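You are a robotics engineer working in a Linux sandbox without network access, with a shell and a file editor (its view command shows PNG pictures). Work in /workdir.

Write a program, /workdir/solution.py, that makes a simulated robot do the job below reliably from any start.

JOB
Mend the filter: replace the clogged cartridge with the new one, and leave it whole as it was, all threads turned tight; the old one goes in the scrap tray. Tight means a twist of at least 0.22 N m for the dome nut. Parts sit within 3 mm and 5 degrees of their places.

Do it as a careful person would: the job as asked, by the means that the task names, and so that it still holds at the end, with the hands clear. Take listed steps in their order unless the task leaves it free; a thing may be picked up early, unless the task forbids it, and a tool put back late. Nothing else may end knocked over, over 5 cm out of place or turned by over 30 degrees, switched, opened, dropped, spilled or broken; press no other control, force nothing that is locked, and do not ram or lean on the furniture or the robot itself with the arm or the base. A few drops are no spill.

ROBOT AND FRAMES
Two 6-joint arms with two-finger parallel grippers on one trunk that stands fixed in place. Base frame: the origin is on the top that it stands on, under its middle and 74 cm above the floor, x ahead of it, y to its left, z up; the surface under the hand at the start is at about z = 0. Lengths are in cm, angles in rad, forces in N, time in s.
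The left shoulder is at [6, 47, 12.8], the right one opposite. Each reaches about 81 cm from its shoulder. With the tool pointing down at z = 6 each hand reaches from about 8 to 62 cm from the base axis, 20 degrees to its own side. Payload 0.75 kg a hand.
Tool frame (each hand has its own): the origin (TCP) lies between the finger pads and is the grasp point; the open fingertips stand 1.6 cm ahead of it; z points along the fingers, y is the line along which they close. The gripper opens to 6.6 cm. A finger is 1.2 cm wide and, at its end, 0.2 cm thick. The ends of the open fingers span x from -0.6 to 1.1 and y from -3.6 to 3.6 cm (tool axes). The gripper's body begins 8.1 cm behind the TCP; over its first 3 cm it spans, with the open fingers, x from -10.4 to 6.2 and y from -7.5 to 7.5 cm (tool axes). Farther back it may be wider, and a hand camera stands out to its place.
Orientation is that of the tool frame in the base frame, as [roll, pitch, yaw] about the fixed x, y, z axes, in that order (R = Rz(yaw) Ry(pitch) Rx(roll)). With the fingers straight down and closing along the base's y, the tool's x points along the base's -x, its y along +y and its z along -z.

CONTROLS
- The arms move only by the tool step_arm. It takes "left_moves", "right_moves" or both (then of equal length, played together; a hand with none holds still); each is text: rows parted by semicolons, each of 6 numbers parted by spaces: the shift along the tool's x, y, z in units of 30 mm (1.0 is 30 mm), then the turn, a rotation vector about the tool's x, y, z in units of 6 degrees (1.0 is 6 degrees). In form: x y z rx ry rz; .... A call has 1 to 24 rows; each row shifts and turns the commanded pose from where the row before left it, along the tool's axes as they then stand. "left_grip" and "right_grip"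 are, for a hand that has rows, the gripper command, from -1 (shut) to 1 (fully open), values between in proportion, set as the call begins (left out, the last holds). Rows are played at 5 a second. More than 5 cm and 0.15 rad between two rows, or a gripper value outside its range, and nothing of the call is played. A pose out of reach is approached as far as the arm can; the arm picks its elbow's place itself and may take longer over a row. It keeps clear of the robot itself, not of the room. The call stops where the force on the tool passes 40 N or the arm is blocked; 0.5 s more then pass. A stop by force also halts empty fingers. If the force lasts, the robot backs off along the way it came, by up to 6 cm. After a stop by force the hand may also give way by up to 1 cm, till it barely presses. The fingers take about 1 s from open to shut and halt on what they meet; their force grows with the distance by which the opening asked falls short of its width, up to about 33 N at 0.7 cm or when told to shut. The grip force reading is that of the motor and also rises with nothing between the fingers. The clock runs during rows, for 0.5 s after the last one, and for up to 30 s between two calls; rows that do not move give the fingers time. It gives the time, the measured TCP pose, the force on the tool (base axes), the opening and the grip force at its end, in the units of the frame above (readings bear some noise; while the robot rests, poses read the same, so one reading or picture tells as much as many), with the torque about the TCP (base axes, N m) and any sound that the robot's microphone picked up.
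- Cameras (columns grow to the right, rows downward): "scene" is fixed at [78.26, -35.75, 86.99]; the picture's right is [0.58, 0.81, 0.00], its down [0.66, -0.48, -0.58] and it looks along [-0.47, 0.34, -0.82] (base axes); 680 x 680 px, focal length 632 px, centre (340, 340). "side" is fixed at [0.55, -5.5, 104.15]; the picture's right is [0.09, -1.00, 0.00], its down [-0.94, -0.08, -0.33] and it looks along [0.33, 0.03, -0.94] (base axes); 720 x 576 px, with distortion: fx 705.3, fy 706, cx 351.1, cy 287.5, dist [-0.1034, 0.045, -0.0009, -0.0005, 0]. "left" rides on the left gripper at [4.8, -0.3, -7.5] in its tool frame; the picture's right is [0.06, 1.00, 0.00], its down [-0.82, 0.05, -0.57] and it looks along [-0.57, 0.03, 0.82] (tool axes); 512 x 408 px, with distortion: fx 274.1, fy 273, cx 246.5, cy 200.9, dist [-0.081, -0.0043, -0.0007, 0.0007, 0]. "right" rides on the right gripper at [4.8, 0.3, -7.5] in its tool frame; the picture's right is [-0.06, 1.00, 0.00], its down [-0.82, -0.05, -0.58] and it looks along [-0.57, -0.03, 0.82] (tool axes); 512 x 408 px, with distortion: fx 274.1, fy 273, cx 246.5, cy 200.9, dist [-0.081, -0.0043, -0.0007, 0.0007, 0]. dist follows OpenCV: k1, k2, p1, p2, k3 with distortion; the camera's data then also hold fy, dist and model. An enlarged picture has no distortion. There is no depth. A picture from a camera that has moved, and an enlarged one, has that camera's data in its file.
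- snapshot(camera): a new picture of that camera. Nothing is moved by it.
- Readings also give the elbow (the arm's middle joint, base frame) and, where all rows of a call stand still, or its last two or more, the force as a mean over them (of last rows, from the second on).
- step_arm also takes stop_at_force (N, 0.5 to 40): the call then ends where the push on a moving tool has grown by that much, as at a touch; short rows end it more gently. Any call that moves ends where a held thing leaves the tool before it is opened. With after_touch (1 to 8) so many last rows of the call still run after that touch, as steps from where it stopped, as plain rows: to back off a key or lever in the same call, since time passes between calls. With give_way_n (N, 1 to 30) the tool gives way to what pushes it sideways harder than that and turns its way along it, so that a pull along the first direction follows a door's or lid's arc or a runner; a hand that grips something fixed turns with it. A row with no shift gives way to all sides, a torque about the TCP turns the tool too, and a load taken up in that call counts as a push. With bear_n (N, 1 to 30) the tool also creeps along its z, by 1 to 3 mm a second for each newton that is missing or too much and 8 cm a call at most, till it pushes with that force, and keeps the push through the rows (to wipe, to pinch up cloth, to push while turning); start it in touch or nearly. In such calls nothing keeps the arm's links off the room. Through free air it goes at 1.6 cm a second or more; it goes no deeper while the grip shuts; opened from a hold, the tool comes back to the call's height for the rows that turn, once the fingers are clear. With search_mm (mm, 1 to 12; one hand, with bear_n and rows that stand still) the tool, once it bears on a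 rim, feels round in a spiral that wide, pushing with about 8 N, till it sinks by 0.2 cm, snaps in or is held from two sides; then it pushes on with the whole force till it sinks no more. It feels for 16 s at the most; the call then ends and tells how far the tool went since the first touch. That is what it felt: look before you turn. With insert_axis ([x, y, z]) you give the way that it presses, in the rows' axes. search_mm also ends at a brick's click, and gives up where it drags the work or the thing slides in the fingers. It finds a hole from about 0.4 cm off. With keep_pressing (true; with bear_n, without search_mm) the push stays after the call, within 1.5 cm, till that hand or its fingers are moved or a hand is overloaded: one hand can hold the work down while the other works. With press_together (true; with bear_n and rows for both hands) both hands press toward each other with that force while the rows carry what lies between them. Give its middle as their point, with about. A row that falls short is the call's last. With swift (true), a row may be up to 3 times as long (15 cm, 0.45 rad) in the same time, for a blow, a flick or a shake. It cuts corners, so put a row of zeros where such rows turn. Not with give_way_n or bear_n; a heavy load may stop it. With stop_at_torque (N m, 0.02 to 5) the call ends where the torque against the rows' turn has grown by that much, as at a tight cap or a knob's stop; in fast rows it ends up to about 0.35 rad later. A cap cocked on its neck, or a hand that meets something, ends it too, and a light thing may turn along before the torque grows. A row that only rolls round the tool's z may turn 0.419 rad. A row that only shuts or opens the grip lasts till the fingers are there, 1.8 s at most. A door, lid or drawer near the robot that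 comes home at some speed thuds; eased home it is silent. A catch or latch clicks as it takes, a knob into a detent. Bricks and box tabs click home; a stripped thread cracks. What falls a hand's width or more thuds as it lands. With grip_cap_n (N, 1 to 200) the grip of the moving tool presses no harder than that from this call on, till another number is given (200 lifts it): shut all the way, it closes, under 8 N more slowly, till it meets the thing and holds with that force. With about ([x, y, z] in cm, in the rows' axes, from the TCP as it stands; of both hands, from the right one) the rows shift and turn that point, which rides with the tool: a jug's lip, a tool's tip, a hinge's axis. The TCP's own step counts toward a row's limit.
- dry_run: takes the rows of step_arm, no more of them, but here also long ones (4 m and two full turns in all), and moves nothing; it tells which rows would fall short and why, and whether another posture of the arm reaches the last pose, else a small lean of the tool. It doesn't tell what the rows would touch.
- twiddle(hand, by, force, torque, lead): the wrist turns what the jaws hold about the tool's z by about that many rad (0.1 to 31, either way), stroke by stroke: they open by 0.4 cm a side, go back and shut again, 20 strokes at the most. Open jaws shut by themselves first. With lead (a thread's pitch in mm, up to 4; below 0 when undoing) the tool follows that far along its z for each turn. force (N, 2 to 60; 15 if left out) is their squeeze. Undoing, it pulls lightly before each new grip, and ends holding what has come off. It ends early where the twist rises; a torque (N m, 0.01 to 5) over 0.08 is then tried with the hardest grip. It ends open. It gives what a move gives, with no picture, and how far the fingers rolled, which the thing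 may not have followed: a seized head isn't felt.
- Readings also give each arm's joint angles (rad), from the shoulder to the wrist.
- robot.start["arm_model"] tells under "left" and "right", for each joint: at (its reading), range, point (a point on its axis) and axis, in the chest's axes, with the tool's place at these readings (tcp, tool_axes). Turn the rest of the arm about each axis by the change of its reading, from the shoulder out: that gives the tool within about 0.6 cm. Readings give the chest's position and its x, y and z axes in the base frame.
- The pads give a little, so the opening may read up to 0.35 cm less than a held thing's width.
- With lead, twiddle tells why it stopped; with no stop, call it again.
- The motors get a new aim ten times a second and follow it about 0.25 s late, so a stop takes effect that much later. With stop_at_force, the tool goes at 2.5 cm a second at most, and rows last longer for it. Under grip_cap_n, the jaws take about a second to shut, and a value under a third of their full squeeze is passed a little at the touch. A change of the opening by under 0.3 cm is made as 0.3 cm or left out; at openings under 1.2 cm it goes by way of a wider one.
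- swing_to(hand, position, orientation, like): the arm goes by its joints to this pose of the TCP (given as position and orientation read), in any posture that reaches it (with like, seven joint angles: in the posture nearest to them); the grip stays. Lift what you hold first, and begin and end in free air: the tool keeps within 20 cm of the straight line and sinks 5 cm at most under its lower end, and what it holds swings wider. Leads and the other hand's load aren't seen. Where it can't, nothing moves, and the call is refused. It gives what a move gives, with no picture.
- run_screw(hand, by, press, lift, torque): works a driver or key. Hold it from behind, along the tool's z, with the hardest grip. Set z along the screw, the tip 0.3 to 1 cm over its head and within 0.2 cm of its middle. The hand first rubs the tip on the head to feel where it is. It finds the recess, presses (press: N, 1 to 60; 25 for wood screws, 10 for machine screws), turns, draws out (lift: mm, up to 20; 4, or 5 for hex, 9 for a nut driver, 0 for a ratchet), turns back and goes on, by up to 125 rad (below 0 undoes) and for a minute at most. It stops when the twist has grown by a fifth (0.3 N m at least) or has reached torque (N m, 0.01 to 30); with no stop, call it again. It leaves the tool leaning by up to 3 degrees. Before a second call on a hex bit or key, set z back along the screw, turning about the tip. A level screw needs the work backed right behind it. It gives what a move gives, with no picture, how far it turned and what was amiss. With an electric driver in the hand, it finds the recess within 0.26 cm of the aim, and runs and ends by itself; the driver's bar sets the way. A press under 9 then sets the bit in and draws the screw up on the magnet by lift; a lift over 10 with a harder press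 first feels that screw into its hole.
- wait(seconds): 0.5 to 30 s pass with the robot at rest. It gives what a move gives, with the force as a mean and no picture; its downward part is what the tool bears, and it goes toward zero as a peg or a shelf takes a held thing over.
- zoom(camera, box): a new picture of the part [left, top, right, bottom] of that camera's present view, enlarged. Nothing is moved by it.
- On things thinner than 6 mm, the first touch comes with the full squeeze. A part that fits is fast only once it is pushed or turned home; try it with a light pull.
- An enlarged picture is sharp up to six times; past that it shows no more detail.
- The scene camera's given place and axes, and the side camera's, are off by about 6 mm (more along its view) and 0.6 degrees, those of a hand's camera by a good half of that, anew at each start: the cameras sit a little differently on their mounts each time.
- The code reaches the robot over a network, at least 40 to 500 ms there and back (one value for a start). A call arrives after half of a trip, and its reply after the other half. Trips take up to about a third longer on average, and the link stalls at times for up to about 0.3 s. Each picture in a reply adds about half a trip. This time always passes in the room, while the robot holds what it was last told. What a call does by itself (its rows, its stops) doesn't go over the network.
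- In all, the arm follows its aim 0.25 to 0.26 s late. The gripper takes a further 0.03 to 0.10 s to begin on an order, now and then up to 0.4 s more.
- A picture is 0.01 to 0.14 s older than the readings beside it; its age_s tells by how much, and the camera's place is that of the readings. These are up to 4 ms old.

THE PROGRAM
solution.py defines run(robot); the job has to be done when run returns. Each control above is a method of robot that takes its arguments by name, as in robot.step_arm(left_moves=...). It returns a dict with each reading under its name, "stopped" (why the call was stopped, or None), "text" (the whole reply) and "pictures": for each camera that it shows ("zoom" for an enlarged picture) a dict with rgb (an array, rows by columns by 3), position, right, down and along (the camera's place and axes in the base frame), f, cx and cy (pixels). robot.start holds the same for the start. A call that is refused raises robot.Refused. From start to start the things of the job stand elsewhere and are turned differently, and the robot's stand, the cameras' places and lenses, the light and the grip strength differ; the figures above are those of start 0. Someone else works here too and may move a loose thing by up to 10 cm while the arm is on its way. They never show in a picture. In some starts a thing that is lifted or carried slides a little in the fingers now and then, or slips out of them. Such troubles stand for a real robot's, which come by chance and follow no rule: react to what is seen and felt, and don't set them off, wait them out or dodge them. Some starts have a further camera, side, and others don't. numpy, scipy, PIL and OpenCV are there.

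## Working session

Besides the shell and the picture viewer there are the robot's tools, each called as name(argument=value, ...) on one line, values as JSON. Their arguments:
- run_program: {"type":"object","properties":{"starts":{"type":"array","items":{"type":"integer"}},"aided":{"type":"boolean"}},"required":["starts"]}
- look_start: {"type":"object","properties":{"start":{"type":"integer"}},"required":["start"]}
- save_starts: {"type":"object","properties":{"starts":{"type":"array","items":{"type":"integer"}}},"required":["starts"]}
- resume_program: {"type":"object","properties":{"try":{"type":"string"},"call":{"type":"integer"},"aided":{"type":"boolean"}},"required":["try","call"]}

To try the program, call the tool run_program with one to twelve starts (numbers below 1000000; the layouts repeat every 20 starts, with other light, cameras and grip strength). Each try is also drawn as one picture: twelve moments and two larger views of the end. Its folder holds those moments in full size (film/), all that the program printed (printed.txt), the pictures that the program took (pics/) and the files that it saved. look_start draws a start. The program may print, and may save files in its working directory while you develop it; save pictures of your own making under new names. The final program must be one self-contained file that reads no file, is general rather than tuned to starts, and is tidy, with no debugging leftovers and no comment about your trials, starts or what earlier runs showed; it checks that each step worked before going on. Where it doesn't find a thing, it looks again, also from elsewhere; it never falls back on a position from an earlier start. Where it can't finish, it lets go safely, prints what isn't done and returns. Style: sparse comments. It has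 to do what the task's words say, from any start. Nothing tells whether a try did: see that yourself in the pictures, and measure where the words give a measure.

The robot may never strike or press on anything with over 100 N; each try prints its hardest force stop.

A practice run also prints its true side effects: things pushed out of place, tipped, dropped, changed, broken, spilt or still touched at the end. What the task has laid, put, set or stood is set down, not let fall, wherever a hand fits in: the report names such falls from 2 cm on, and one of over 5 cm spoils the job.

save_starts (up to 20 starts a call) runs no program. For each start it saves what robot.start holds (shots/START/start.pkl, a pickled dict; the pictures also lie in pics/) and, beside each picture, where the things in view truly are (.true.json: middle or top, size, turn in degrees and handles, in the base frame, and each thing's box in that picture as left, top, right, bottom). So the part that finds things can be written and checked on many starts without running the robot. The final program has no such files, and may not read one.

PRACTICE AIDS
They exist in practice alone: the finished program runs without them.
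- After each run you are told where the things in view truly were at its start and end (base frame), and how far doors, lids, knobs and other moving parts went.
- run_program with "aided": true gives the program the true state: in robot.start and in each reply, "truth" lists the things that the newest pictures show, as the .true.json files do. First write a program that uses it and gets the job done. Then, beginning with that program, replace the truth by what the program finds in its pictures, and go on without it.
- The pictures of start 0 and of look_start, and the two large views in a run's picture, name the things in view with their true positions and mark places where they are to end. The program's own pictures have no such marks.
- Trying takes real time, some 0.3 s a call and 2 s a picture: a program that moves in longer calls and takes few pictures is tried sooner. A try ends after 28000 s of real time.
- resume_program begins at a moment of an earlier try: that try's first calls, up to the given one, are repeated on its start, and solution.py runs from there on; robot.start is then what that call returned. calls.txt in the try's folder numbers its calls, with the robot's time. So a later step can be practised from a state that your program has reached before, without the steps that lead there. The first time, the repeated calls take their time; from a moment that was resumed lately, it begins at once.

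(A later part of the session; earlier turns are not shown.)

View /workdir/my/a33.png

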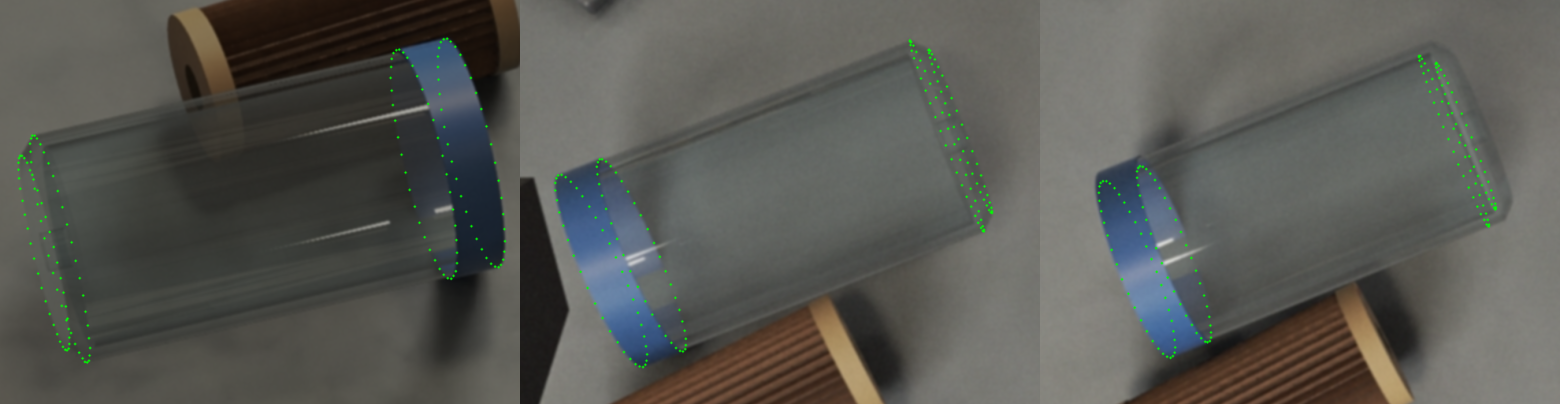

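```bash
cd /workdir; ls; wc -l src/*; cat src/1_geom.py src/2_vis.py
```

```text
__pycache__
build.sh
dev
mont.py
my
old
pics
runs
shots
solution.py
src
start0
  128 src/1_geom.py
  412 src/2_vis.py
  230 src/3_arm.py
  201 src/4_job.py
  348 src/5_work.py
    8 src/6_run.py
 1327 total
"""Replace the filter's cartridge: take off nut, dome and disc, swap the cartridge, and build it up again.

Known outlines are fitted to the pictures. One Kalman filter holds where the things stand and how far the
arms' readings and the cameras' mounts are off, so each look also calibrates the arm that took it.
"""
import cv2
import numpy as np
from scipy.spatial import ConvexHull
from scipy.spatial.transform import Rotation


class Setback(Exception):
    """A step did not come off."""


# ---------------------------------------------------------------- poses and kinematics (cm, rad)

UP = np.array([0.0, 0.0, 1.0])
UPPER_ARM, FOREARM, WRIST = 30.59, 30.0, 19.97
REACH = 59.9
SHOULDER = {'left': np.array([6.0, 47.0, 12.8]), 'right': np.array([6.0, -47.0, 12.8])}
JOINT_SIGN = {'left': np.array([-1, 1, 1, -1, 1, -1]), 'right': np.ones(6)}
FLANGE = np.array([[0, 0, 1.0], [0, 1, 0], [-1, 0, 0]])


def rot(v):
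    return Rotation.from_rotvec(v).as_matrix()


def rotvec(R):
    return Rotation.from_matrix(R).as_rotvec()


def norm(v):
    return np.linalg.norm(v, axis=-1)


def unit(v):
    return v / (norm(v)[..., None] + 1e-12)


def pose(R=np.eye(3), p=(0, 0, 0)):
    T = np.eye(4)
    T[:3, :3], T[:3, 3] = R, p
    return T


def inv(T):
    return pose(T[:3, :3].T, -T[:3, :3].T @ T[:3, 3])


def apply(T, X):
    return X @ T[:3, :3].T + T[:3, 3]


def raised(T, by):
    return pose(p=by * UP) @ T


def twisted(T, x):
    """T shifted by x[:3] and turned by x[3:] in its own axes."""
    return T @ pose(rot(x[3:]), x[:3])


def tipped(angle, at):
    """The pose of something tipped over about the height at on its axis."""
    return pose(rot([angle, 0, 0]), at * UP) @ pose(p=-at * UP)


def twist(A, B):
    D = inv(A) @ B
    return np.r_[D[:3, 3], rotvec(D[:3, :3])]


def swing(a, b):
    """The least rotation that takes direction a to b."""
    return rot(unit(np.cross(a, b)) * np.arccos(np.clip(a @ b, -1, 1)))


def bearing(v):
    return np.arctan2(v[1], v[0])


def heading(angle):
    return np.array([np.cos(angle), np.sin(angle), 0.0])


def pointing(towards, lean, roll=0.0):
    """Fingers down, leaning out towards a bearing; at roll 0 the hand camera is on the near side."""
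    return rot(towards * UP) @ rot([0, -lean, 0]) @ np.diag([-1.0, 1, -1]) @ rot(roll * UP)


def forward(side, q):
    waist = rot(q[0] * UP)
    elbow = SHOULDER[side] + UPPER_ARM * (waist @ rot([0, q[1] - 1.3751, 0]))[:, 0]
    fore = waist @ rot([0, q[1] + q[2] - np.pi / 2, 0])
    hand = fore @ Rotation.from_euler('XYX', q[3:]).as_matrix()
    return pose(hand @ FLANGE, elbow + FOREARM * fore[:, 0] + WRIST * hand[:, 0])


def stretch(side, T):
    return T[:3, 3] - WRIST * T[:3, 2] - SHOULDER[side]


def inverse(side, T):
    d = stretch(side, T)
    bend = np.arccos(np.clip((d @ d - UPPER_ARM ** 2 - FOREARM ** 2) / (2 * UPPER_ARM * FOREARM), -0.97, 0.985))
    rise = np.arcsin(d[2] / norm(d)) + np.arctan2(FOREARM * np.sin(bend), UPPER_ARM + FOREARM * np.cos(bend))
    shoulder, elbow = 1.3751 - rise, np.pi / 2 - 1.3751 + bend
    fore = rot(bearing(d) * UP) @ rot([0, bend - rise, 0])
    wrist = Rotation.from_matrix(fore.T @ T[:3, :3] @ FLANGE.T).as_euler('XYX')
    return np.r_[bearing(d), shoulder, elbow, wrist]


def reachable(side, T):
    return norm(stretch(side, T)) <= REACH and inverse(side, T)[4] < 2.15


def within_reach(side, T):
    """T, leaning out as far as it takes for the wrist to get there."""
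    lean = rot(0.005 * unit(np.cross(T[:3, 3] - SHOULDER[side], UP)))
    for _ in range(200):
        if reachable(side, T):
            return T
        T = pose(lean @ T[:3, :3], T[:3, 3])
    raise Setback('it is out of reach')


# ---------------------------------------------------------------- shapes

COLOUR = dict(table=(110, 110, 110), plate=(80, 80, 80), label=(195, 190, 182), brass=(140, 105, 45),
              blue=(50, 80, 135), nut=(52, 52, 52), white=(190, 188, 185), tan=(140, 108, 76), paper=(110, 106, 98),
              dirt=(70, 52, 42), bore=(18, 18, 18), steel=(105, 105, 108), red=(140, 40, 35), finger=(36, 36, 36),
              boss=(48, 48, 48))
MATERIAL = {name: i for i, name in enumerate(COLOUR)}
PALETTE = np.array(list(COLOUR.values()), float)


def segment(a, b, n):
    a, b = np.asarray(a, float), np.asarray(b, float)
    return a + (np.arange(n)[:, None] + 1) / (n + 1) * (b - a), np.tile(unit(b - a), (n, 1))


def circle(r, z, n):
    a = np.arange(n) * 2 * np.pi / n
    return np.c_[r * np.cos(a), r * np.sin(a), np.full(n, z)], np.c_[-np.sin(a), np.cos(a), np.zeros(n)]


class Tube:
    """Tube along z; rough is how far its outline may stray, None if it only hides things."""
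    clear = False

    def __init__(self, r, z0, z1, material, rough=0.01, bore=0.0, lining='bore', frame=np.eye(4)):
        self.r, self.z0, self.z1, self.rough, self.bore, self.frame = r, z0, z1, rough, bore, frame
        self.material, self.lining = MATERIAL[material], MATERIAL[lining]

    def hit(self, eye, d):
        eye, d = apply(self.frame, eye), d @ self.frame[:3, :3].T
        a, b = d[:, 0] ** 2 + d[:, 1] ** 2 + 1e-12, d[:, :2] @ eye[:2]

        def span(r):
            root = b * b - a * (eye[:2] @ eye[:2] - r * r)
            half = np.where(root > 0, np.sqrt(abs(root)) / a, -1e6)
            return -b / a - half, -b / a + half
        ends = (np.array([[self.z0], [self.z1]]) - eye[2]) / (d[:, 2] + 1e-12)
        near, far = span(self.r)
        near, far = np.maximum(near, ends.min(0)), np.minimum(far, ends.max(0))
        enter, leave = span(self.bore)
        inside = (enter < near) & (near < leave)
        t = np.where(inside, leave, near)
        return np.where((t < far) & (t > 0), t, np.inf), np.where(inside, self.lining, self.material)

    def edges(self, eye):
        out = [circle(r, z, 97 if r > 1 else 41) for r in (self.r, self.bore) if r for z in (self.z0, self.z1)]
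        return out + self.flanks(eye)

    def flanks(self, eye):
        if norm(eye[:2]) < 1.02 * self.r:
            return []
        feet = [self.r * heading(bearing(eye) + s * np.arccos(self.r / norm(eye[:2]))) for s in (-1, 1)]
        return [segment(p + self.z0 * UP, p + self.z1 * UP, int(2 + 2.5 * (self.z1 - self.z0))) for p in feet]


class Band(Tube):
    """Tube that shows its colour only when seen from the side or from below."""

    def hit(self, eye, d):
        t, material = super().hit(eye, d)
        facing = (eye[:2] + np.minimum(t, 1e3)[:, None] * d[:, :2]) @ eye[:2] > 2 * self.r ** 2
        return np.where(facing | (eye[2] < self.z0), t, np.inf), material


class Glass(Tube):
    """Clear tube, which hides nothing and shows only its flanks."""
    clear = True
    edges = Tube.flanks


class Rim:
    """Round edge of something clear, which hides nothing and shows well only from above."""
    clear = True

    def __init__(self, r, z, rough):
        self.r, self.z, self.rough = r, z, rough

    def edges(self, eye):
        return [circle(self.r, self.z, 97 if self.r > 1 else 41)] if norm(eye[:2]) < eye[2] / 3 else []


class Hull:
    """Convex solid; pairs are the corners between which its telling edges run."""
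    clear = False

    def __init__(self, corners, pairs, material, rough=0.01):
        self.corners, self.pairs, self.material, self.rough = np.array(corners), pairs, MATERIAL[material], rough
        self.planes = ConvexHull(self.corners).equations

    def hit(self, eye, d):
        rate = d @ self.planes[:, :3].T + 1e-12
        t = -(self.planes[:, :3] @ eye + self.planes[:, 3]) / rate
        near, far = np.where(rate < 0, t, -np.inf).max(1), np.where(rate > 0, t, np.inf).min(1)
        return np.where((near < far) & (near > 0), near, np.inf), np.full(len(d), self.material)

    def edges(self, eye):
        return [segment(a, b, int(7 + 1.6 * norm(b - a))) for a, b in self.corners[np.array(self.pairs)]]


def slab(xs, ys, zs, material, rough=0.01):
    return Hull([[x, y, z] for x in xs for y in ys for z in zs], ((1, 3), (3, 7), (7, 5), (5, 1)), material, rough)


def head_shape(z=0.0, play=0.0):
    barb = pose(rot([0, np.pi / 2, 0])) @ pose(p=-2.4 * UP)
    return [slab((-8.52, 8.52), (-6, 6), (0, 0.75), 'plate', 0.08),
            slab((-4.04, 4.04), (-5.67, -3.83), (0.8099, 0.81), 'label'),
            Tube(3.37, 0.9, 4.03, 'brass', 0.04), Tube(2.45, 3.9, 4.8, 'brass', None),
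            Tube(1.3, -4.9, 4.9, 'brass', None, frame=barb), Tube(0.9, -7.9, 7.9, 'brass', None, frame=barb)]


def cartridge_shape(cap, pleats):
    return lambda z=0.0, play=0.0: [Tube(1.89, z, z + 0.6, cap, 0.01 + play, 0.6),
                                    Tube(1.83, z + 0.6, z + 7.4, pleats, 0.06 + play, 0.6),
                                    Tube(1.89, z + 7.4, z + 8, cap, 0.01 + 2 * play, 0.6)]


def disc_shape(z=0.0, play=0.0):
    return [Tube(2.335, z, z + 1.2, 'blue', 0.01 + 0.5 * play, 0.38)]


def dome_shape(z=0.0, play=0.0):
    rims = [Rim(2.8, z + 10.3, 0.02), Rim(2.4, z + 10.7, 0.03), Rim(2.5, z + 10.1, 0.03), Rim(0.49, z + 10.1, 0.04)]
    return [Band(2.85, z, z + 0.95, 'blue', 0.03 + play, 2.8, 'blue')] + ([] if play else rims)


def nut_shape(z=0.0, play=0.0):
    return [Tube(1.65, z + 0.4, z + 1.5, 'nut', 0.05, 0.31), Tube(0.32, z, z + 0.41, 'bore', None)]


def tray_shape(z=0.0, play=0.0):
    wall = np.array([[x, y, h] for x in (6.4, 6.75) for y in (-6.5, 6.5) for h in (0.2, 3.4)])
    walls = [Hull(wall @ rot(k * np.pi / 2 * UP), ((4, 6), (5, 7)), 'red', 0.25) for k in range(4)]
    return walls + [slab((-6.5, 6.5), (-6.5, 6.5), (0.2, 0.39), 'red', None)]


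def fingers_shape(opening):
    corners = np.array([[1.33, 1.7, -1.5], [0.8, 0.165, 1.6], [0.8, -0.01, 1.6], [-0.21, -0.01, 1.6],
                        [-1.33, 0.3, -1.5], [1.33, 0.3, -1.5], [-1.33, 1.7, -1.5], [-0.21, 0.165, 1.6]])
    return [Hull((corners + [0, opening / 2, 0]) * [1, s, 1], ((0, 1), (2, 3), (3, 4)), 'finger') for s in (-1, 1)]


FINGER_BOUNDS = np.array([[x, y, z] for z, xs, ys in ((1.75, (-0.35, 0.95), (-0.12, 0.3)),
                                                      (-7.0, (-3.4, 2.2), (0.3, 4.2))) for x in xs for y in ys])
ROD = [Tube(0.3, 4.8, 10, 'brass', None), Tube(0.3, 10, 15.45, 'steel', 0.02)]
GLASS, BOSS = [Glass(2.8, 1.2, 10.1, 'table', 0.03)], [Tube(0.72, 0, 0.4, 'boss', 0.02, 0.32)]
ROD_TOP, ROD_STEP = 15.9, 14.55


# ---------------------------------------------------------------- finding shapes in pictures

CELL = 0.25
GRID = np.stack(np.meshgrid(np.arange(-5, 70, CELL), np.arange(-62, 62, CELL), 0.0, indexing='ij'), -1)[:, :, 0]


class View:
    """A picture with its pinhole model; mask marks what the fingers hide."""

    def __init__(self, picture):
        rgb, self.f, self.c = picture['rgb'], picture['f'], np.array([picture['cx'], picture['cy']]) - 0.5
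        self.size = np.array(rgb.shape[1::-1])
        self.img, self.blurs = cv2.GaussianBlur(rgb.astype(np.float32), (0, 0), 0.9), {}
        self.mask = np.zeros(rgb.shape[:2], np.uint8)
        axes = np.c_[picture['right'], picture['down'], picture['along']]
        self.place = pose(Rotation.from_matrix(axes).as_matrix(), picture['position'])

    def blurred(self, width):
        if width not in self.blurs:
            self.blurs[width] = cv2.GaussianBlur(self.img, (0, 0), width)
        return self.blurs[width]

    def pixel(self, X):
        return X[..., :2] / np.maximum(X[..., 2:], 0.5) * self.f + self.c

    def ray(self, u):
        return np.concatenate([(u - self.c) / self.f, np.ones(u.shape[:-1] + (1,))], -1)

    def hide(self, X):
        cv2.fillConvexPoly(self.mask, cv2.convexHull(self.pixel(X).astype(np.int32)), 1)

    def shows(self, u):
        k = np.clip(u, 0, self.size - 1).astype(int)
        return np.all((u > 4) & (u < self.size - 5), -1) & (self.mask[k[..., 1], k[..., 0]] == 0)


def sample(img, u):
    u = u.astype(np.float32)
    return cv2.remap(img, u[..., 0], u[..., 1], cv2.INTER_LINEAR, borderMode=cv2.BORDER_REPLICATE)


def cast(view, scene, u):
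    """Depth, material and solid first met behind each pixel; scene lists (solids, pose in the camera)."""
    d = view.ray(u)
    depth, material, who = np.full(len(u), 1e3), np.zeros(len(u), int), np.zeros(len(u), np.int64)
    for solids, T in scene:
        eye, local = inv(T)[:3, 3], d @ T[:3, :3]
        for s in solids:
            if not s.clear:
                t, m = s.hit(eye, local)
                k = t < depth
                depth[k], material[k], who[k] = t[k], m[k], id(s)
    return depth, material, who


class Outline:
    """Visible edge points of a body, each with the colour step to be expected across it."""

    def __init__(self, view, solids, T, others):
        eye = inv(T)[:3, 3]
        parts = [(X, D, np.full(len(X), i)) for i, s in enumerate(solids) if s.rough for X, D in s.edges(eye)]
        X, D, owner = (np.concatenate(k) for k in zip(*parts))
        P = apply(T, X)
        u = view.pixel(P)
        along = unit(view.pixel(apply(T, X + 0.01 * D)) - u)
        n = np.c_[along[:, 1], -along[:, 0]]
        ok = view.shows(u) & (P[:, 2] > 2)
        X, owner, z, u, n = X[ok], owner[ok], P[ok, 2], u[ok], n[ok]
        probes = np.concatenate([u + k * n for k in (-0.05, 0.05, -2.5, 2.5, -9, 9)])
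        depth, material, who = (a.reshape(6, -1) for a in cast(view, [(solids, T), *others], probes))
        ok = ((who[:2] == np.array([id(s) for s in solids])[owner]) & (abs(depth[:2] - z) < 0.3)).any(0)
        ok &= material[0] != material[1]
        clear = np.array([s.clear for s in solids])[owner]
        ok |= clear & (material[0] == material[1])
        ok &= (depth[:2].min(0) > z - 0.3) & (material[:2] == material[2:4]).all(0)
        ok &= (material[:2] == MATERIAL['label']).any(0) | (material[4:] != MATERIAL['label']).all(0)
        a, b = PALETTE[material[0, ok]], PALETTE[material[1, ok]]
        grey_a, grey_b = a.mean(1, keepdims=True), b.mean(1, keepdims=True)
        hue = (a - grey_a) - (b - grey_b)
        tinted = norm(hue)[:, None] > 30
        shade = np.sign(grey_a - grey_b) * (abs(np.log(grey_a / grey_b)) > 0.5)
        self.step = tinted * unit(hue) * 1.2 + shade * np.where(tinted, 0.06, 1 / 3)
        self.either = np.select([clear[ok], tinted[:, 0], shade[:, 0] != 0], [1.5, 0, 0.35], 0.6)
        self.X, self.n, self.u, self.owner = X[ok], n[ok], u[ok], owner[ok]
        rough = np.array([s.rough or 0 for s in solids])[self.owner]
        rough[(material[:2, ok] == MATERIAL['nut']).any(0) & (material[:2, ok] == MATERIAL['bore']).any(0)] = 0.01
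        self.sigma = np.hypot(0.5, rough * view.f / z[ok])
        self.crowd = np.bincount(self.owner, minlength=1)[self.owner]
        self.weight = np.where(self.step.any(1), 1, 0.5) / np.sqrt(self.crowd + 20)

    def response(self, g):
        """Strength of colour gradients g (points, trials, rgb) as evidence of each point's edge."""
        return np.maximum(np.einsum('nkc,nc->nk', g, self.step), self.either[:, None] * abs(g.mean(2)))

    def match(self, view, reach):
        """Offset in pixels from each point to the best edge across it, and that edge's strength."""
        k = np.arange(-reach - 2, reach + 3)
        along = np.c_[-self.n[:, 1], self.n[:, 0]]
        grid = self.u[:, None] + k[:, None] * self.n[:, None]
        profile = sum(sample(view.img, grid + o * along[:, None]) for o in (-1.5, 0, 1.5)) / 3
        s = self.response((profile[:, :-2] - profile[:, 2:]) / 2)
        peaks = s[:, 1:-1] * ((s[:, 1:-1] >= s[:, :-2]) & (s[:, 1:-1] > s[:, 2:]))
        i, r = np.argmax(np.sqrt(np.maximum(peaks, 0)) * (1 - 0.45 * abs(k[2:-2]) / reach), 1), np.arange(len(s))
        a, b, c = s[r, i], s[r, i + 1], s[r, i + 2]
        return k[i + 2] + np.clip(0.5 * (a - c) / (a - 2 * b + c - 1e-9), -1, 1), peaks[r, i]

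    def jacobian(self, view, T):
        P = apply(T, self.X)
        J = np.zeros((len(P), 2, 3))
        J[:, 0, 0], J[:, 1, 1], J[:, :, 2] = 1, 1, -P[:, :2] / P[:, 2:]
        J = J * (view.f / P[:, 2:])[:, :, None] @ T[:3, :3]
        return np.concatenate([J, np.cross(self.X[:, None], J)], 2)


def rough_pose(view, solids, guess, cov, others, rng):
    """Random search within cov for the pose whose outline lies best on the picture's edges."""
    T, prior, wide = guess, np.linalg.inv(cov), cov * 1.5
    for _ in range(7):
        line = Outline(view, solids, T, others)
        if len(line.X) < 12:
            break
        J = line.jacobian(view, T)
        scatter = np.sqrt((J @ wide * J).sum() / len(J) / 2)
        if scatter < 2.5:
            break
        blur = int(np.clip(round(scatter / 3), 1, 8))
        img = view.blurred(blur)
        x = rng.standard_normal((700, 6)) @ np.linalg.cholesky(wide).T
        x[0] = 0
        u, gap = line.u[:, None] + (J @ x.T).transpose(0, 2, 1), blur * line.n[:, None]
        s = np.tanh(line.response(sample(img, u - gap) - sample(img, u + gap)) / 14)
        far = x + twist(guess, T)
        best = x[np.argsort(0.002 * (far @ prior * far).sum(1) - line.weight @ s / line.weight.sum())[:12]]
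        apart = np.sqrt(((J @ (best - best[0]).T) ** 2).mean((0, 1)))
        T = twisted(T, best[apart < 3 * blur][:4].mean(0))
        seen = np.einsum('nia,ni->na', J, line.n)
        wide = np.linalg.inv(np.linalg.inv(wide) + seen.T @ seen / len(J) / (1.1 * blur) ** 2)
    return T


class Fit:
    """Pose T of a body in the camera, its information, and the share of the outline that bears it out."""

    def __init__(self, view, solids, T, guess, cov, others, reaches=(12, 9, 7, 5, 4, 3)):
        prior = np.linalg.inv(cov)
        self.T, self.share, self.score, self.count, self.line = T, 0.0, -1.0, 0, None
        for reach in reaches:
            line = Outline(view, solids, T, others)
            if len(line.X) < 12:
                return
            off, strength = line.match(view, int(reach + line.sigma.max()))
            J = np.einsum('nia,ni->na', line.jacobian(view, T), line.n)
            sigma = np.hypot(line.sigma, 0.4 * (reach - 3))
            trust = np.clip((strength - 0.6) / 2.5, 0, 1) / sigma ** 2 / (1 + line.crowd / 12)
            x, x0 = np.zeros(6), twist(guess, T)
            for _ in range(5):
                w = trust * np.maximum(1 - ((off - J @ x) / (0.8 + 3 * sigma)) ** 2, 0) ** 2
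                self.info = J.T * w @ J
                x = np.linalg.solve(self.info + prior, J.T @ (w * off) - prior @ x0)
            T = twisted(T, x)
        self.good = (abs(off - J @ x) < 0.6 + 1.6 * line.sigma) & (strength > 1.0)
        self.T, self.line, self.share, self.count = T, line, self.good.mean(), int(self.good.sum())
        self.score = line.weight @ (self.good * np.tanh(strength / 3)) / (line.weight.sum() + 2)
        self.score -= 0.002 * (x + x0) @ prior @ (x + x0)


def best_fit(view, solids, guess, cov, others=(), hunches=()):
    rng = np.random.default_rng(0)
    starts = [guess, *hunches] + [rough_pose(view, solids, guess, cov, others, rng) for _ in range(3)]
    starts += [rough_pose(view, solids, T, cov / 9, others, rng) for T in hunches]
    return max((Fit(view, solids, T, guess, cov, others) for T in starts), key=lambda fit: fit.score)


def slips(T, hold):
    """Poses in the hand camera that a load takes by sliding down or by swivelling between the pads."""
    pinch = pose(p=apply(T, hold * UP))
    return ([T @ pose(p=-slide * UP) for slide in np.arange(0.6, 3.1, 0.6)]
            + [pinch @ pose(rot([turn, 0, 0])) @ inv(pinch) @ T for turn in (-0.6, -0.3, 0.3, 0.6)])


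def with_foot(view, top, guess, cov, others):
    """Refit the dome with its foot as seen through its top, trying all tilts since like edges lie close by."""
    solids, rng = dome_shape() + [Rim(2.5, 0, 0.02), Rim(2.8, 0, 0.02)], np.random.default_rng(0)
    starts = [guess] + [rough_pose(view, solids, top.T, spread(0.002, [lean, lean, 0.001], 10.3), others, rng)
                        for lean in (0.015, 0.02, 0.03)]
    fit = max((Fit(view, solids, T, guess, cov, others, (4, 3, 3)) for T in starts), key=lambda fit: fit.score)
    if fit.count and (fit.line.X[fit.good, 2] < 1).sum() < 25:
        fit.info = np.linalg.solve(np.eye(6) + fit.info @ spread(0, [0.1, 0.1, 0], 10.3), fit.info)
    return fit


def spread(shift, turn, at=0.0):
    """Covariance of a pose that is unsure by shift and turn about the height at on its axis."""
    A = np.eye(6)
    A[0, 4], A[1, 3] = -at, at
    return A @ np.diag(np.r_[np.ones(3) * shift, np.ones(3) * turn] ** 2) @ A.T


def from_above(view, eye, img, z):
    """img as it lies on the level z, over GRID, and which cells of it the view shows."""
    P = apply(inv(eye), GRID + z * UP)
    u = view.pixel(P)
    return sample(img, u), view.shows(u) & (P[..., 2] > 2)


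def tones(view, eye, z):
    """Log colour on the level z, relative to that of the table."""
    img, shown = from_above(view, eye, np.log(view.img + 8), z)
    middle = shown & (abs(GRID[..., 0] - 30) < 25) & (abs(GRID[..., 1]) < 40)
    return img - (np.median(img[middle], 0) if middle.any() else 0), shown


class Patch:
    """Level patch of one colour, for a first find: a bar of those half sizes, or a disc if it has no length."""

    def __init__(self, colour, z, width, length=0.0, hole=0.0, aside=0.0):
        self.tone = np.log(np.add(COLOUR[colour], 8) / np.add(COLOUR['table'], 8))
        self.z, self.width, self.length, self.hole, self.aside = z, width, length, hole, aside

    def scores(self, view, eye, yaws):
        (img, shown), tone = tones(view, eye, self.z), self.tone
        if np.ptp(tone) > 0.3:
            img, tone = img - img.mean(2, keepdims=True), tone - tone.mean()
        amount = img @ unit(tone)
        likeness = np.clip((amount - norm(img - amount[..., None] * unit(tone))) / norm(tone) / 0.6, 0, 1)
        likeness = np.where(shown, likeness - 0.3, 0).astype(np.float32)
        return np.array([cv2.filter2D(likeness, -1, self.kernel(yaw)) for yaw in yaws[:None if self.length else 1]])

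    def kernel(self, yaw):
        n = int((np.hypot(self.length, self.width + abs(self.aside)) + 1.5) / CELL)
        x, y = np.mgrid[-n:n + 1, -n:n + 1] * CELL
        a, b = x * np.cos(yaw) + y * np.sin(yaw), y * np.cos(yaw) - x * np.sin(yaw) - self.aside
        beyond = np.maximum(abs(a) - self.length, abs(b) - self.width) if self.length else np.hypot(a, b) - self.width
        core = np.hypot(a, b) < self.hole
        inside, around = (beyond < 0) & ~core, (beyond > 0.2) & (beyond < 1.2)
        outside = around / around.sum() + core / (2 * core.sum() + 1e-9)
        return (inside / inside.sum() - outside / outside.sum()).astype(np.float32)


def likely_places(view, eye, patches):
    """The four poses at which the patches stand out best from the table around them."""
    yaws = np.arange(24) * np.pi / 12
    scores = np.exp(sum(np.log(np.maximum(patch.scores(view, eye, yaws), 0.02)) for patch in patches) / len(patches))
    score, best = scores.max(0), scores.argmax(0)
    peaks = np.argwhere((score == cv2.dilate(score, np.ones((17, 17)))) & (score > 0.13))
    img, shown = tones(view, eye, patches[0].z)
    table, seen = (cv2.GaussianBlur(cells * 1.0, (0, 0), 7 / CELL) for cells in (shown & (norm(img) < 0.45), shown))
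    score *= shown * (table / (seen + 0.01)) ** 3
    peaks = sorted(map(tuple, peaks), key=lambda k: -score[k])[:4]
    return [pose(rot(yaws[best[k]] * UP), GRID[k]) for k in peaks]


def bare_table(view, eye):
    """The cells of GRID that lie within a wide, plain stretch of the table."""
    img, shown = tones(view, eye, 0)
    grey = img.mean(2).astype(np.float32)
    plain = cv2.morphologyEx(cv2.blur(grey, (2, 2)), cv2.MORPH_GRADIENT, np.ones((3, 3))) < 0.15
    plain &= shown & (norm(img - grey[..., None]) < 0.15) & (abs(grey) < 0.8)
    wide = cv2.getStructuringElement(cv2.MORPH_ELLIPSE, (27, 27))
    _, piece = cv2.connectedComponents(cv2.morphologyEx(plain.astype(np.uint8), cv2.MORPH_OPEN, wide, borderValue=0))
    return (piece > 0) & (np.bincount(piece.ravel())[piece] * CELL ** 2 > 350)
```

```bash
cd /workdir; cat src/3_arm.py
```

```text
# ---------------------------------------------------------------- what is known of things, cameras and arms

class Estimate:
    """Joint Gaussian over blocks of unknowns, each filed under a key."""

    def __init__(self):
        self.x, self.P, self.slots = np.zeros(0), np.zeros((0, 0)), {}

    def __getitem__(self, key):
        return self.x[self.slots[key]]

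    def loosen(self, key, cov, keep=1.0):
        if key not in self.slots:
            self.slots[key] = len(self.x) + np.arange(len(cov))
            self.x, self.P = np.pad(self.x, (0, len(cov))), np.pad(self.P, (0, len(cov)))
        k = self.slots[key]
        self.x[k] *= keep
        self.P[k] *= keep
        self.P[:, k] *= keep
        self.P[np.ix_(k, k)] += cov

    def slope(self, predict):
        T, J = predict(), np.zeros((6, len(self.x)))
        for i in range(len(self.x)):
            self.x[i] += 1e-5
            J[:, i] = twist(T, predict()) / 1e-5
            self.x[i] -= 1e-5
        return T, J

    def expect(self, predict):
        T, J = self.slope(predict)
        return T, J @ self.P @ J.T

    def update(self, predict, fit):
        before = self.x.copy()
        for _ in range(2):
            T, J = self.slope(predict)
            gain = self.P @ J.T @ np.linalg.solve(np.eye(6) + fit.info @ J @ self.P @ J.T, fit.info)
            self.x = before + gain @ (twist(T, fit.T) + J @ (self.x - before))
        self.P -= gain @ J @ self.P
        self.P = (self.P + self.P.T) / 2


class Thing:
    """Its origin is the middle of its foot; base is what carries it: an arm, the head, or None for the table."""

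    def __init__(self, known, name, shape, radius, height, patches, seat=0.0, hold=0.0, mark=0.0, lying=()):
        """seat is its height on the filter, hold where it is gripped, mark the middle of what shows best."""
        self.known, self.name, self.shape, self.radius, self.height = known, name, shape, radius, height
        self.seat, self.hold, self.mark = seat, hold, mark
        self.rests = [(pose(), patches), (raised(tipped(np.pi / 2, mark), radius - mark), lying)]
        self.base, self.place, self.fallen = None, None, False

    def put(self, place, cov, base=None):
        self.place, self.base = place, base
        self.known.loosen(self, cov, keep=0.0)

    def lose(self):
        self.place = self.base = None

    def local(self):
        return twisted(self.place, self.known[self])

    def pose(self):
        return self.base.pose() @ self.local() if self.base else self.local()

    def at(self, height=0.0):
        return apply(self.pose(), height * UP)

    def found(self):
        return self.place is not None and (not isinstance(self.base, Thing) or self.base.found())

    def bounds(self, margin=0.0):
        rims = [circle(r + margin, z, 16)[0] for r, z in ((self.radius, 0), (min(self.radius, 3), self.height))]
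        return apply(self.pose(), np.concatenate(rims))


class Camera:
    def __init__(self, robot, known, name):
        self.robot, self.known, self.name = robot, known, name
        self.lens = View((robot.start['pictures'].get(name) or robot.snapshot(camera=name)['pictures'][name]))
        self.mount = self.lens.place
        known.loosen((self, 'mount'), spread([0.6, 0.6, 1.2], 0.012))

    def eye(self):
        return twisted(self.mount, self.known[self, 'mount'])

    def picture(self, points):
        """An enlarged picture of the part of the view that holds these points."""
        size = self.lens.size
        u = np.clip(self.lens.pixel(apply(inv(self.eye()), points)), 0, size)
        half = size / 2 * np.clip((np.ptp(u, axis=0) / size).max(), 0.18, 1)
        centre = np.clip((u.min(0) + u.max(0)) / 2, half, size - half)
        reply = self.robot.zoom(camera=self.name, box=[int(v) for v in np.r_[centre - half, centre + half]])
        return View(reply['pictures']['zoom'])


class Arm(Camera):
    SAG = np.array([0, -0.02, -0.005, 0, 0, 0])
    FRICTION = np.array([0.0015, 0.011, 0.003, 0.001, 0.0015, 0.002])
    TRIM = np.array([0.012, 0.025, 0.04, 0.03, 0.03, 0.03])
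    DRIFT = spread(0.06, 0.003)

    def __init__(self, robot, known, name, readings):
        super().__init__(robot, known, name)
        self.readings = readings
        self.mount = inv(self.read_pose()) @ self.lens.place
        self.forget_aim()
        known.loosen((self, 'mount'), spread([0.28, 0.28, 0.55], 0.005), keep=0.0)
        known.loosen((self, 'joints'), np.diag([0.013, 0.013, 0.008, 0.035, 0.025, 0.028]) ** 2)
        known.loosen((self, 'stand'), np.diag([0.45, 0.35, 0.3]) ** 2)
        known.loosen((self, 'drift'), self.DRIFT)

    def forget_aim(self):
        self.goal, self.trim = self.joints(), np.zeros(6)
        self.sent = self.goal + self.SAG

    def check_aim(self):
        """In free air: the robot may have set its commanded pose anew without telling."""
        off = twist(forward(self.name, self.joints()), forward(self.name, self.sent - self.SAG))
        if norm(off[:3]) > 1.6 or norm(off[3:]) > 0.04:
            self.forget_aim()

    def read(self, what):
        return np.array(self.readings[f'{self.name}_{what}'], float)

    def joints(self):
        return np.delete(self.read('joint angles'), 2) * JOINT_SIGN[self.name]

    def read_pose(self):
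        return pose(Rotation.from_euler('xyz', self.read('orientation')).as_matrix(), self.read('position'))

    def model(self, q):
        """The true pose of the tool at these joint readings."""
        T, drift = forward(self.name, q + self.known[self, 'joints']), self.known[self, 'drift']
        return pose(rot(drift[3:]) @ T[:3, :3], T[:3, 3] + self.known[self, 'stand'] + drift[:3])

    def solve(self, T):
        drift = self.known[self, 'drift']
        T = pose(rot(-drift[3:]) @ T[:3, :3], T[:3, 3] - self.known[self, 'stand'] - drift[:3])
        return inverse(self.name, within_reach(self.name, T)) - self.known[self, 'joints']

    def pose(self):
        q = self.joints()
        return self.model(q) @ inv(forward(self.name, q)) @ self.read_pose()

    def eye(self):
        return self.pose() @ super().eye()

    def picture(self, points):
        view, half = super().picture(points), self.read('opening') / 2
        for s in (-1, 1):
            view.hide(apply(inv(super().eye()), (FINGER_BOUNDS + [0, half, 0]) * [1, s, 1]))
        return view

    def send(self, qs, **options):
        """Play commanded joint angles as rows; tells why if the robot stops short."""
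        keep = np.exp(-norm((qs[-1] - self.sent) * [3, 3, 2, 1, 1, 0.2]))
        self.known.loosen((self, 'drift'), (1 - keep ** 2) * self.DRIFT, keep)
        self.trim *= keep
        for first in range(0, len(qs), 24):
            poses = [forward(self.name, q) for q in [self.sent, *qs[first:first + 24]]]
            rows = [twist(a, b) / np.repeat([3, np.radians(6)], 3) for a, b in zip(poses, poses[1:])]
            options[self.name + '_moves'] = ';'.join(' '.join(f'{v:.5f}' for v in row) for row in rows)
            self.readings.update(self.robot.step_arm(**options))
            self.sent = qs[first:first + 24][-1]
            if self.readings['stopped']:
                self.forget_aim()
                return self.readings['stopped']

    def follow(self, path):
        """Lead each joint by its friction along the path, and ease off at the end so that it doesn't creep on."""
        aims, lead, qs = [], np.zeros(6), [self.sent]
        for q in path:
            lead, self.goal = np.clip(lead + (q - self.goal) / 0.003, -1, 1), q
            aims.append(q + self.FRICTION * lead)
        for aim in np.array(aims + [aims[-1], self.goal]) + self.SAG + self.trim:
            last, step = qs[-1], twist(forward(self.name, qs[-1]), forward(self.name, aim))
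            n = int(max(norm(step[:3]) / 4.5, norm(step[3:]) / 0.14)) + 1
            qs += [last + (aim - last) * (k + 1) / n for k in range(n)]
        why = self.send(qs[1:])
        if why:
            raise Setback(f'the {self.name} arm was stopped: {why}')

    def move(self, T, pace=3.0):
        """Along a straight line, by at most about pace cm a row, easing in and out."""
        q0, q1 = self.goal, self.solve(T)
        A, B = self.model(q0), self.model(q1)
        turn = twist(A, B)[3:]
        wide = max(norm(turn), abs(q1[5] - q0[5]) - 1) > 0.5
        n = int(1.5 * max(norm(B[:3, 3] - A[:3, 3]) / pace, (abs(q1 - q0).max() if wide else norm(turn)) / 0.19)) + 1
        path = []
        for s in (1 - np.cos(np.pi * np.arange(1, n) / n)) / 2:
            R = self.model(q0 + s * (q1 - q0))[:3, :3] if wide else A[:3, :3] @ rot(s * turn)
            path.append(self.solve(pose(R, A[:3, 3] + s * (B[:3, 3] - A[:3, 3]))))
        self.follow(path + [q1])

    def miss(self, T, tip):
        """How far the tip is off with the tool meant for T, with height counted half and a degree as a millimetre."""
        T, now = self.model(self.solve(T)) @ tip, self.pose() @ tip
        return max(norm((T[:3, 3] - now[:3, 3]) * [1, 1, 0.5]), 5.7 * norm(twist(now, T)[3:5]))

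    def settle(self, T, within=0.1, pace=1.0, tip=np.eye(4)):
        """Move to T, then work off what is left, sparing the shoulder, which sticks most."""
        if self.miss(T, tip) > within:
            self.move(T, pace)
        for k in range(9):
            if self.miss(T, tip) <= within * (1 + k / 25):
                break
            goal, G, weight = self.goal, self.model(self.goal) @ tip, np.repeat([1, 10], 3)
            J = np.array([twist(G, self.model(goal + dq) @ tip) * weight for dq in 1e-4 * np.eye(6)]).T / 1e-4
            error = twist(self.pose() @ tip, G) * weight
            fix = np.linalg.solve(J.T @ J + np.diag([1, 25, 2, 1, 1, 1]), J.T @ error)
            self.goal, self.trim = goal - fix, np.clip(self.trim + 0.6 * fix, -self.TRIM, self.TRIM)
            self.follow([goal])

    def grip(self, opening, force=200):
        options = {self.name + '_grip': float(np.clip(opening / 3.3 - 1, -1, 1)), 'grip_cap_n': force}
        self.send([self.sent], **options)
        return float(self.read('opening'))

    def roll(self, to, pace=0.4, sink=0.0, **options):
        """Turn the last joint, sinking by so much on the way."""
        T = self.model(self.goal)
        by = np.r_[(self.solve(raised(T, -sink)) - self.solve(T))[:5], to - self.goal[5]]
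        n = int(abs(by[5]) / pace) + 1
        self.goal = self.goal + by
        return self.send([self.sent + by * (k + 1) / n for k in range(n)], **options)
```

```bash
cd /workdir; cat src/4_job.py
```

```text
# ---------------------------------------------------------------- looking

ON_TABLE = spread([2.0, 2.0, 0.01], [0.001, 0.001, 0.2])
ON_HEAD = spread([0.1, 0.1, 0.2], [0.01, 0.01, 0.001])
TABLE_CORNERS = np.array([[x, y, z] for x in (5, 60) for y in (-48, 48) for z in (0, 16)], float)


class Bench:
    """The things on the table and the cameras that look at them."""

    def __init__(self, robot):
        known = self.known = Estimate()
        self.readings = dict(robot.start)
        self.left, self.right = self.arms = [Arm(robot, known, side, self.readings) for side in SHOULDER]
        self.fixed = [Camera(robot, known, name) for name in ('side', 'scene') if name in robot.start['pictures']]
        self.head = Thing(known, 'filter head', head_shape, 10.4, ROD_TOP, [
            Patch('brass', 2.4, 1.1, 7.8), Patch('brass', 2.4, 3.6), Patch('plate', 0.6, 6, 8.5),
            Patch('label', 0.8, 0.9, 4, aside=-4.75)])
        self.tray = Thing(known, 'scrap tray', tray_shape, 9.0, 3.5, [
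            Patch('red', 3.5, 6.7, 6.7), Patch('red', 0, 6.5, 6.5)])
        self.old = Thing(known, 'clogged cartridge', cartridge_shape('tan', 'dirt'), 1.9, 8,
                         [Patch('tan', 8, 1.9, hole=0.55)], seat=4.8, hold=5.3, mark=4,
                         lying=[Patch('tan', 1.9, 4.2, 2)])
        self.new = Thing(known, 'new cartridge', cartridge_shape('white', 'paper'), 1.9, 8,
                         [Patch('white', 8, 1.9, hole=0.55)], seat=4.8, hold=5.3, mark=4,
                         lying=[Patch('white', 2.9, 0.5, 1.6, aside=end) for end in (-3.7, 3.7)])
        self.disc = Thing(known, 'pressure disc', disc_shape, 2.35, 1.2, [Patch('blue', 1, 2.35)],
                          seat=12.8, hold=1.05, mark=0.6, lying=[Patch('blue', 2.35, 1, 2.4)])
        self.dome = Thing(known, 'dome', dome_shape, 2.8, 10.7, [Patch('blue', 0.5, 3.1, hole=2.3)],
                          seat=4.0, hold=7.0, mark=0.5, lying=[Patch('blue', 4.8, 0.8, 2.4)])
        self.nut = Thing(known, 'dome nut', nut_shape, 1.65, 1.5, [Patch('nut', 1.2, 1.7)],
                         seat=14.7, hold=1.1, mark=0.95, lying=[Patch('nut', 1.65, 0.9, 1.7)])
        self.parts = [self.old, self.new, self.disc, self.dome, self.nut]
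        self.things = [self.head, self.tray, *self.parts]
        for part in (self.old, self.disc, self.dome, self.nut):
            part.put(pose(p=part.seat * UP), ON_HEAD, self.head)
        self.bare = np.zeros(GRID.shape[:2], bool)

    def load(self, arm):
        return next((part for part in self.parts if part.base is arm), None)

    def other(self, arm):
        return self.left if arm is self.right else self.right

    def solids(self, thing, whole=False):
        if thing is not self.head:
            return thing.shape() + {self.dome: GLASS, self.nut: BOSS}.get(thing, []) * thing.fallen
        parts = [s for part in self.parts if whole and part.base is thing for s in part.shape(part.place[2, 3], 0.06)]
        return thing.shape() + parts + ROD * (self.nut.base is not thing)

    def backdrop(self, camera, thing):
        return [(self.solids(t), inv(camera.eye()) @ t.pose())
                for t in self.things if t.found() and thing not in (t, t.base)]

    def measure(self, camera, view, thing, stray=0.25, share=0.62):
        """Fit the thing to the view; if the picture bears it out, take that in."""
        def predict():
            return inv(camera.eye()) @ thing.pose()
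        lean = 0.2 * stray if thing.base in self.arms or thing.fallen else 0.002
        wander = spread(np.array([1, 1, 1 if thing.base or thing.fallen else 0.05]) * stray,
                        [lean, lean, 0.001 if thing in self.parts else 0.1 * stray], thing.hold)
        guess, cov = self.known.expect(predict)
        others = self.backdrop(camera, thing)
        hunches = slips(guess, thing.hold) if thing.base is camera and stray > 0.5 else []
        fit = best_fit(view, self.solids(thing, True), guess, 2 * cov + wander, others, hunches)
        if thing is self.dome and thing.base is camera:
            fit = with_foot(view, fit, guess, 2 * cov + wander, others)
        if fit.share < share or fit.count < 35:
            return False
        if thing is self.tray:
            fit.info /= 50
        surprise = twist(guess, fit.T)
        if surprise @ np.linalg.solve(np.eye(6) + fit.info @ cov, fit.info @ surprise) > 30:
            self.known.loosen(thing, 4 * wander)
        self.known.update(predict, fit)
        return True

    def look(self, camera, thing):
        """Make sure of a thing near where it is thought to be."""
        view, share = camera.picture(thing.bounds(1.0)), 0.85 if thing.base is camera else 0.62
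        return self.measure(camera, view, thing, 0.25, share) or self.measure(camera, view, thing, 0.9, 0.7)

    def confirm(self, camera, thing):
        if not self.look(camera, thing):
            thing.lose()
            raise Setback(f'the {thing.name} is not where it was thought to be')

    def overview(self, camera):
        view = camera.picture(TABLE_CORNERS)
        if self.load(camera):
            view.hide(apply(inv(camera.eye()), self.load(camera).bounds(0.2)))
        return view

    def examine(self, camera, thing):
        """Make sure of a thing whose place is known only roughly; a fallen one may be either way round."""
        view = camera.picture(thing.bounds(2.5))
        if thing.fallen:
            cov, others = spread(1.0, [0.2, 0.2, 0.001], thing.mark), self.backdrop(camera, thing)
            seen = inv(camera.eye()) @ thing.pose()
            fits = [best_fit(view, self.solids(thing), seen @ tipped(angle, thing.mark), cov, others)
                    for angle in (0, np.pi)]
            thing.put(camera.eye() @ max(fits, key=lambda fit: fit.score).T, cov)
        return self.measure(camera, view, thing, share=0.75)

    def spot(self, camera, view, thing):
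        """Look for the thing anywhere in the view."""
        for rest, patches in thing.rests[:1 + thing.fallen]:
            for place in likely_places(view, camera.eye(), patches):
                thing.put(place @ rest, ON_TABLE)
                if self.examine(camera, thing):
                    return True
        thing.lose()
        return False

    def calibrate(self, arm):
        """Find the hand camera's place on its mount from the fingertips."""
        def predict():
            return inv(arm.eye()) @ arm.pose()
        view = arm.picture(apply(arm.pose(), np.array([[0, -5.5, 0.5], [0, 5.5, 0.5]])))
        view.mask[:] = 0
        fit = best_fit(view, fingers_shape(arm.read('opening')), *self.known.expect(predict))
        if fit.share > 0.75:
            self.known.update(predict, fit)
        return fit.share > 0.75

    def stance(self, arm, X, lean):
        """The tool leaning out towards X with its camera on top; turned aside to spare the wrist's stop."""
        return pointing(bearing(X - SHOULDER[arm.name]) + 0.35 * np.sign(SHOULDER[arm.name][1]), lean, np.pi)

    def rise_over(self, arm, T, pace=3.0):
        """Go to a height over T at which the hand and its load clear the filter."""
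        part = self.load(arm)
        short = ROD_TOP + (2.2 + arm.pose()[2, 3] - part.at()[2] if part else 5) - T[2, 3]
        if short > 0.5:
            arm.move(raised(T, short), pace)

    def travel(self, arm, T):
        here = arm.model(arm.goal)
        if norm((T - here)[:2, 3]) > 2 or norm(twist(here, T)[3:]) > 0.3:
            self.rise_over(arm, here)
            arm.check_aim()
            self.rise_over(arm, T)
        arm.move(T)

    def watch(self, arm, inwards=0.4, out=26):
        X = SHOULDER[arm.name] + out * heading(-inwards * np.sign(SHOULDER[arm.name][1])) + 23 * UP
        T = pose(self.stance(arm, X, 0.8), X)
        if norm(arm.pose()[:3, 3] - X) > 5:
            self.travel(arm, T)

    def look_across(self, arm, part):
        """See a part at the filter from the side, if there is room for this arm beside the other one."""
        way = (self.head.at() - SHOULDER[arm.name])[:2]
        if norm(way) > 45:
            self.watch(arm, abs(bearing(way)), max(26, norm(way) - 26))
            view = arm.picture(np.r_[self.head.bounds(0.5), part.bounds(1)[:16]])
            if self.measure(arm, view, self.head, share=0.7):
                self.measure(arm, view, part, share=0.7)

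    def survey(self):
        for arm in self.arms:
            self.watch(arm)
        for arm in self.arms:
            calibrated = False
            for inwards in (0.9, 1.3):
                self.watch(arm, inwards)
                calibrated = calibrated or self.calibrate(arm)
                self.scan(arm)
            self.watch(arm)
            if not (calibrated or self.calibrate(arm)):
                raise Setback(f'the {arm.name} camera does not show its fingers')
        for camera in self.fixed:
            self.scan(camera)
        for thing in (self.head, self.tray, self.new):
            self.search(thing)

    def scan(self, camera):
        view = self.overview(camera)
        for thing in self.things:
            if thing.place is None:
                self.spot(camera, view, thing)
        self.bare |= bare_table(view, camera.eye())

    def search(self, thing):
        if thing.found():
            return
        for arm in self.arms:
            self.watch(arm)
        for camera in self.fixed:
            self.scan(camera)
        for out in (26, 38):
            for arm in self.arms:
                for inwards in (0.6, 0.95, 1.3):
                    if not thing.found():
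                        self.watch(arm, inwards, out)
                        self.scan(arm)
                self.watch(arm)
        if not thing.found():
            raise Setback(f'the {thing.name} is nowhere to be seen')
```

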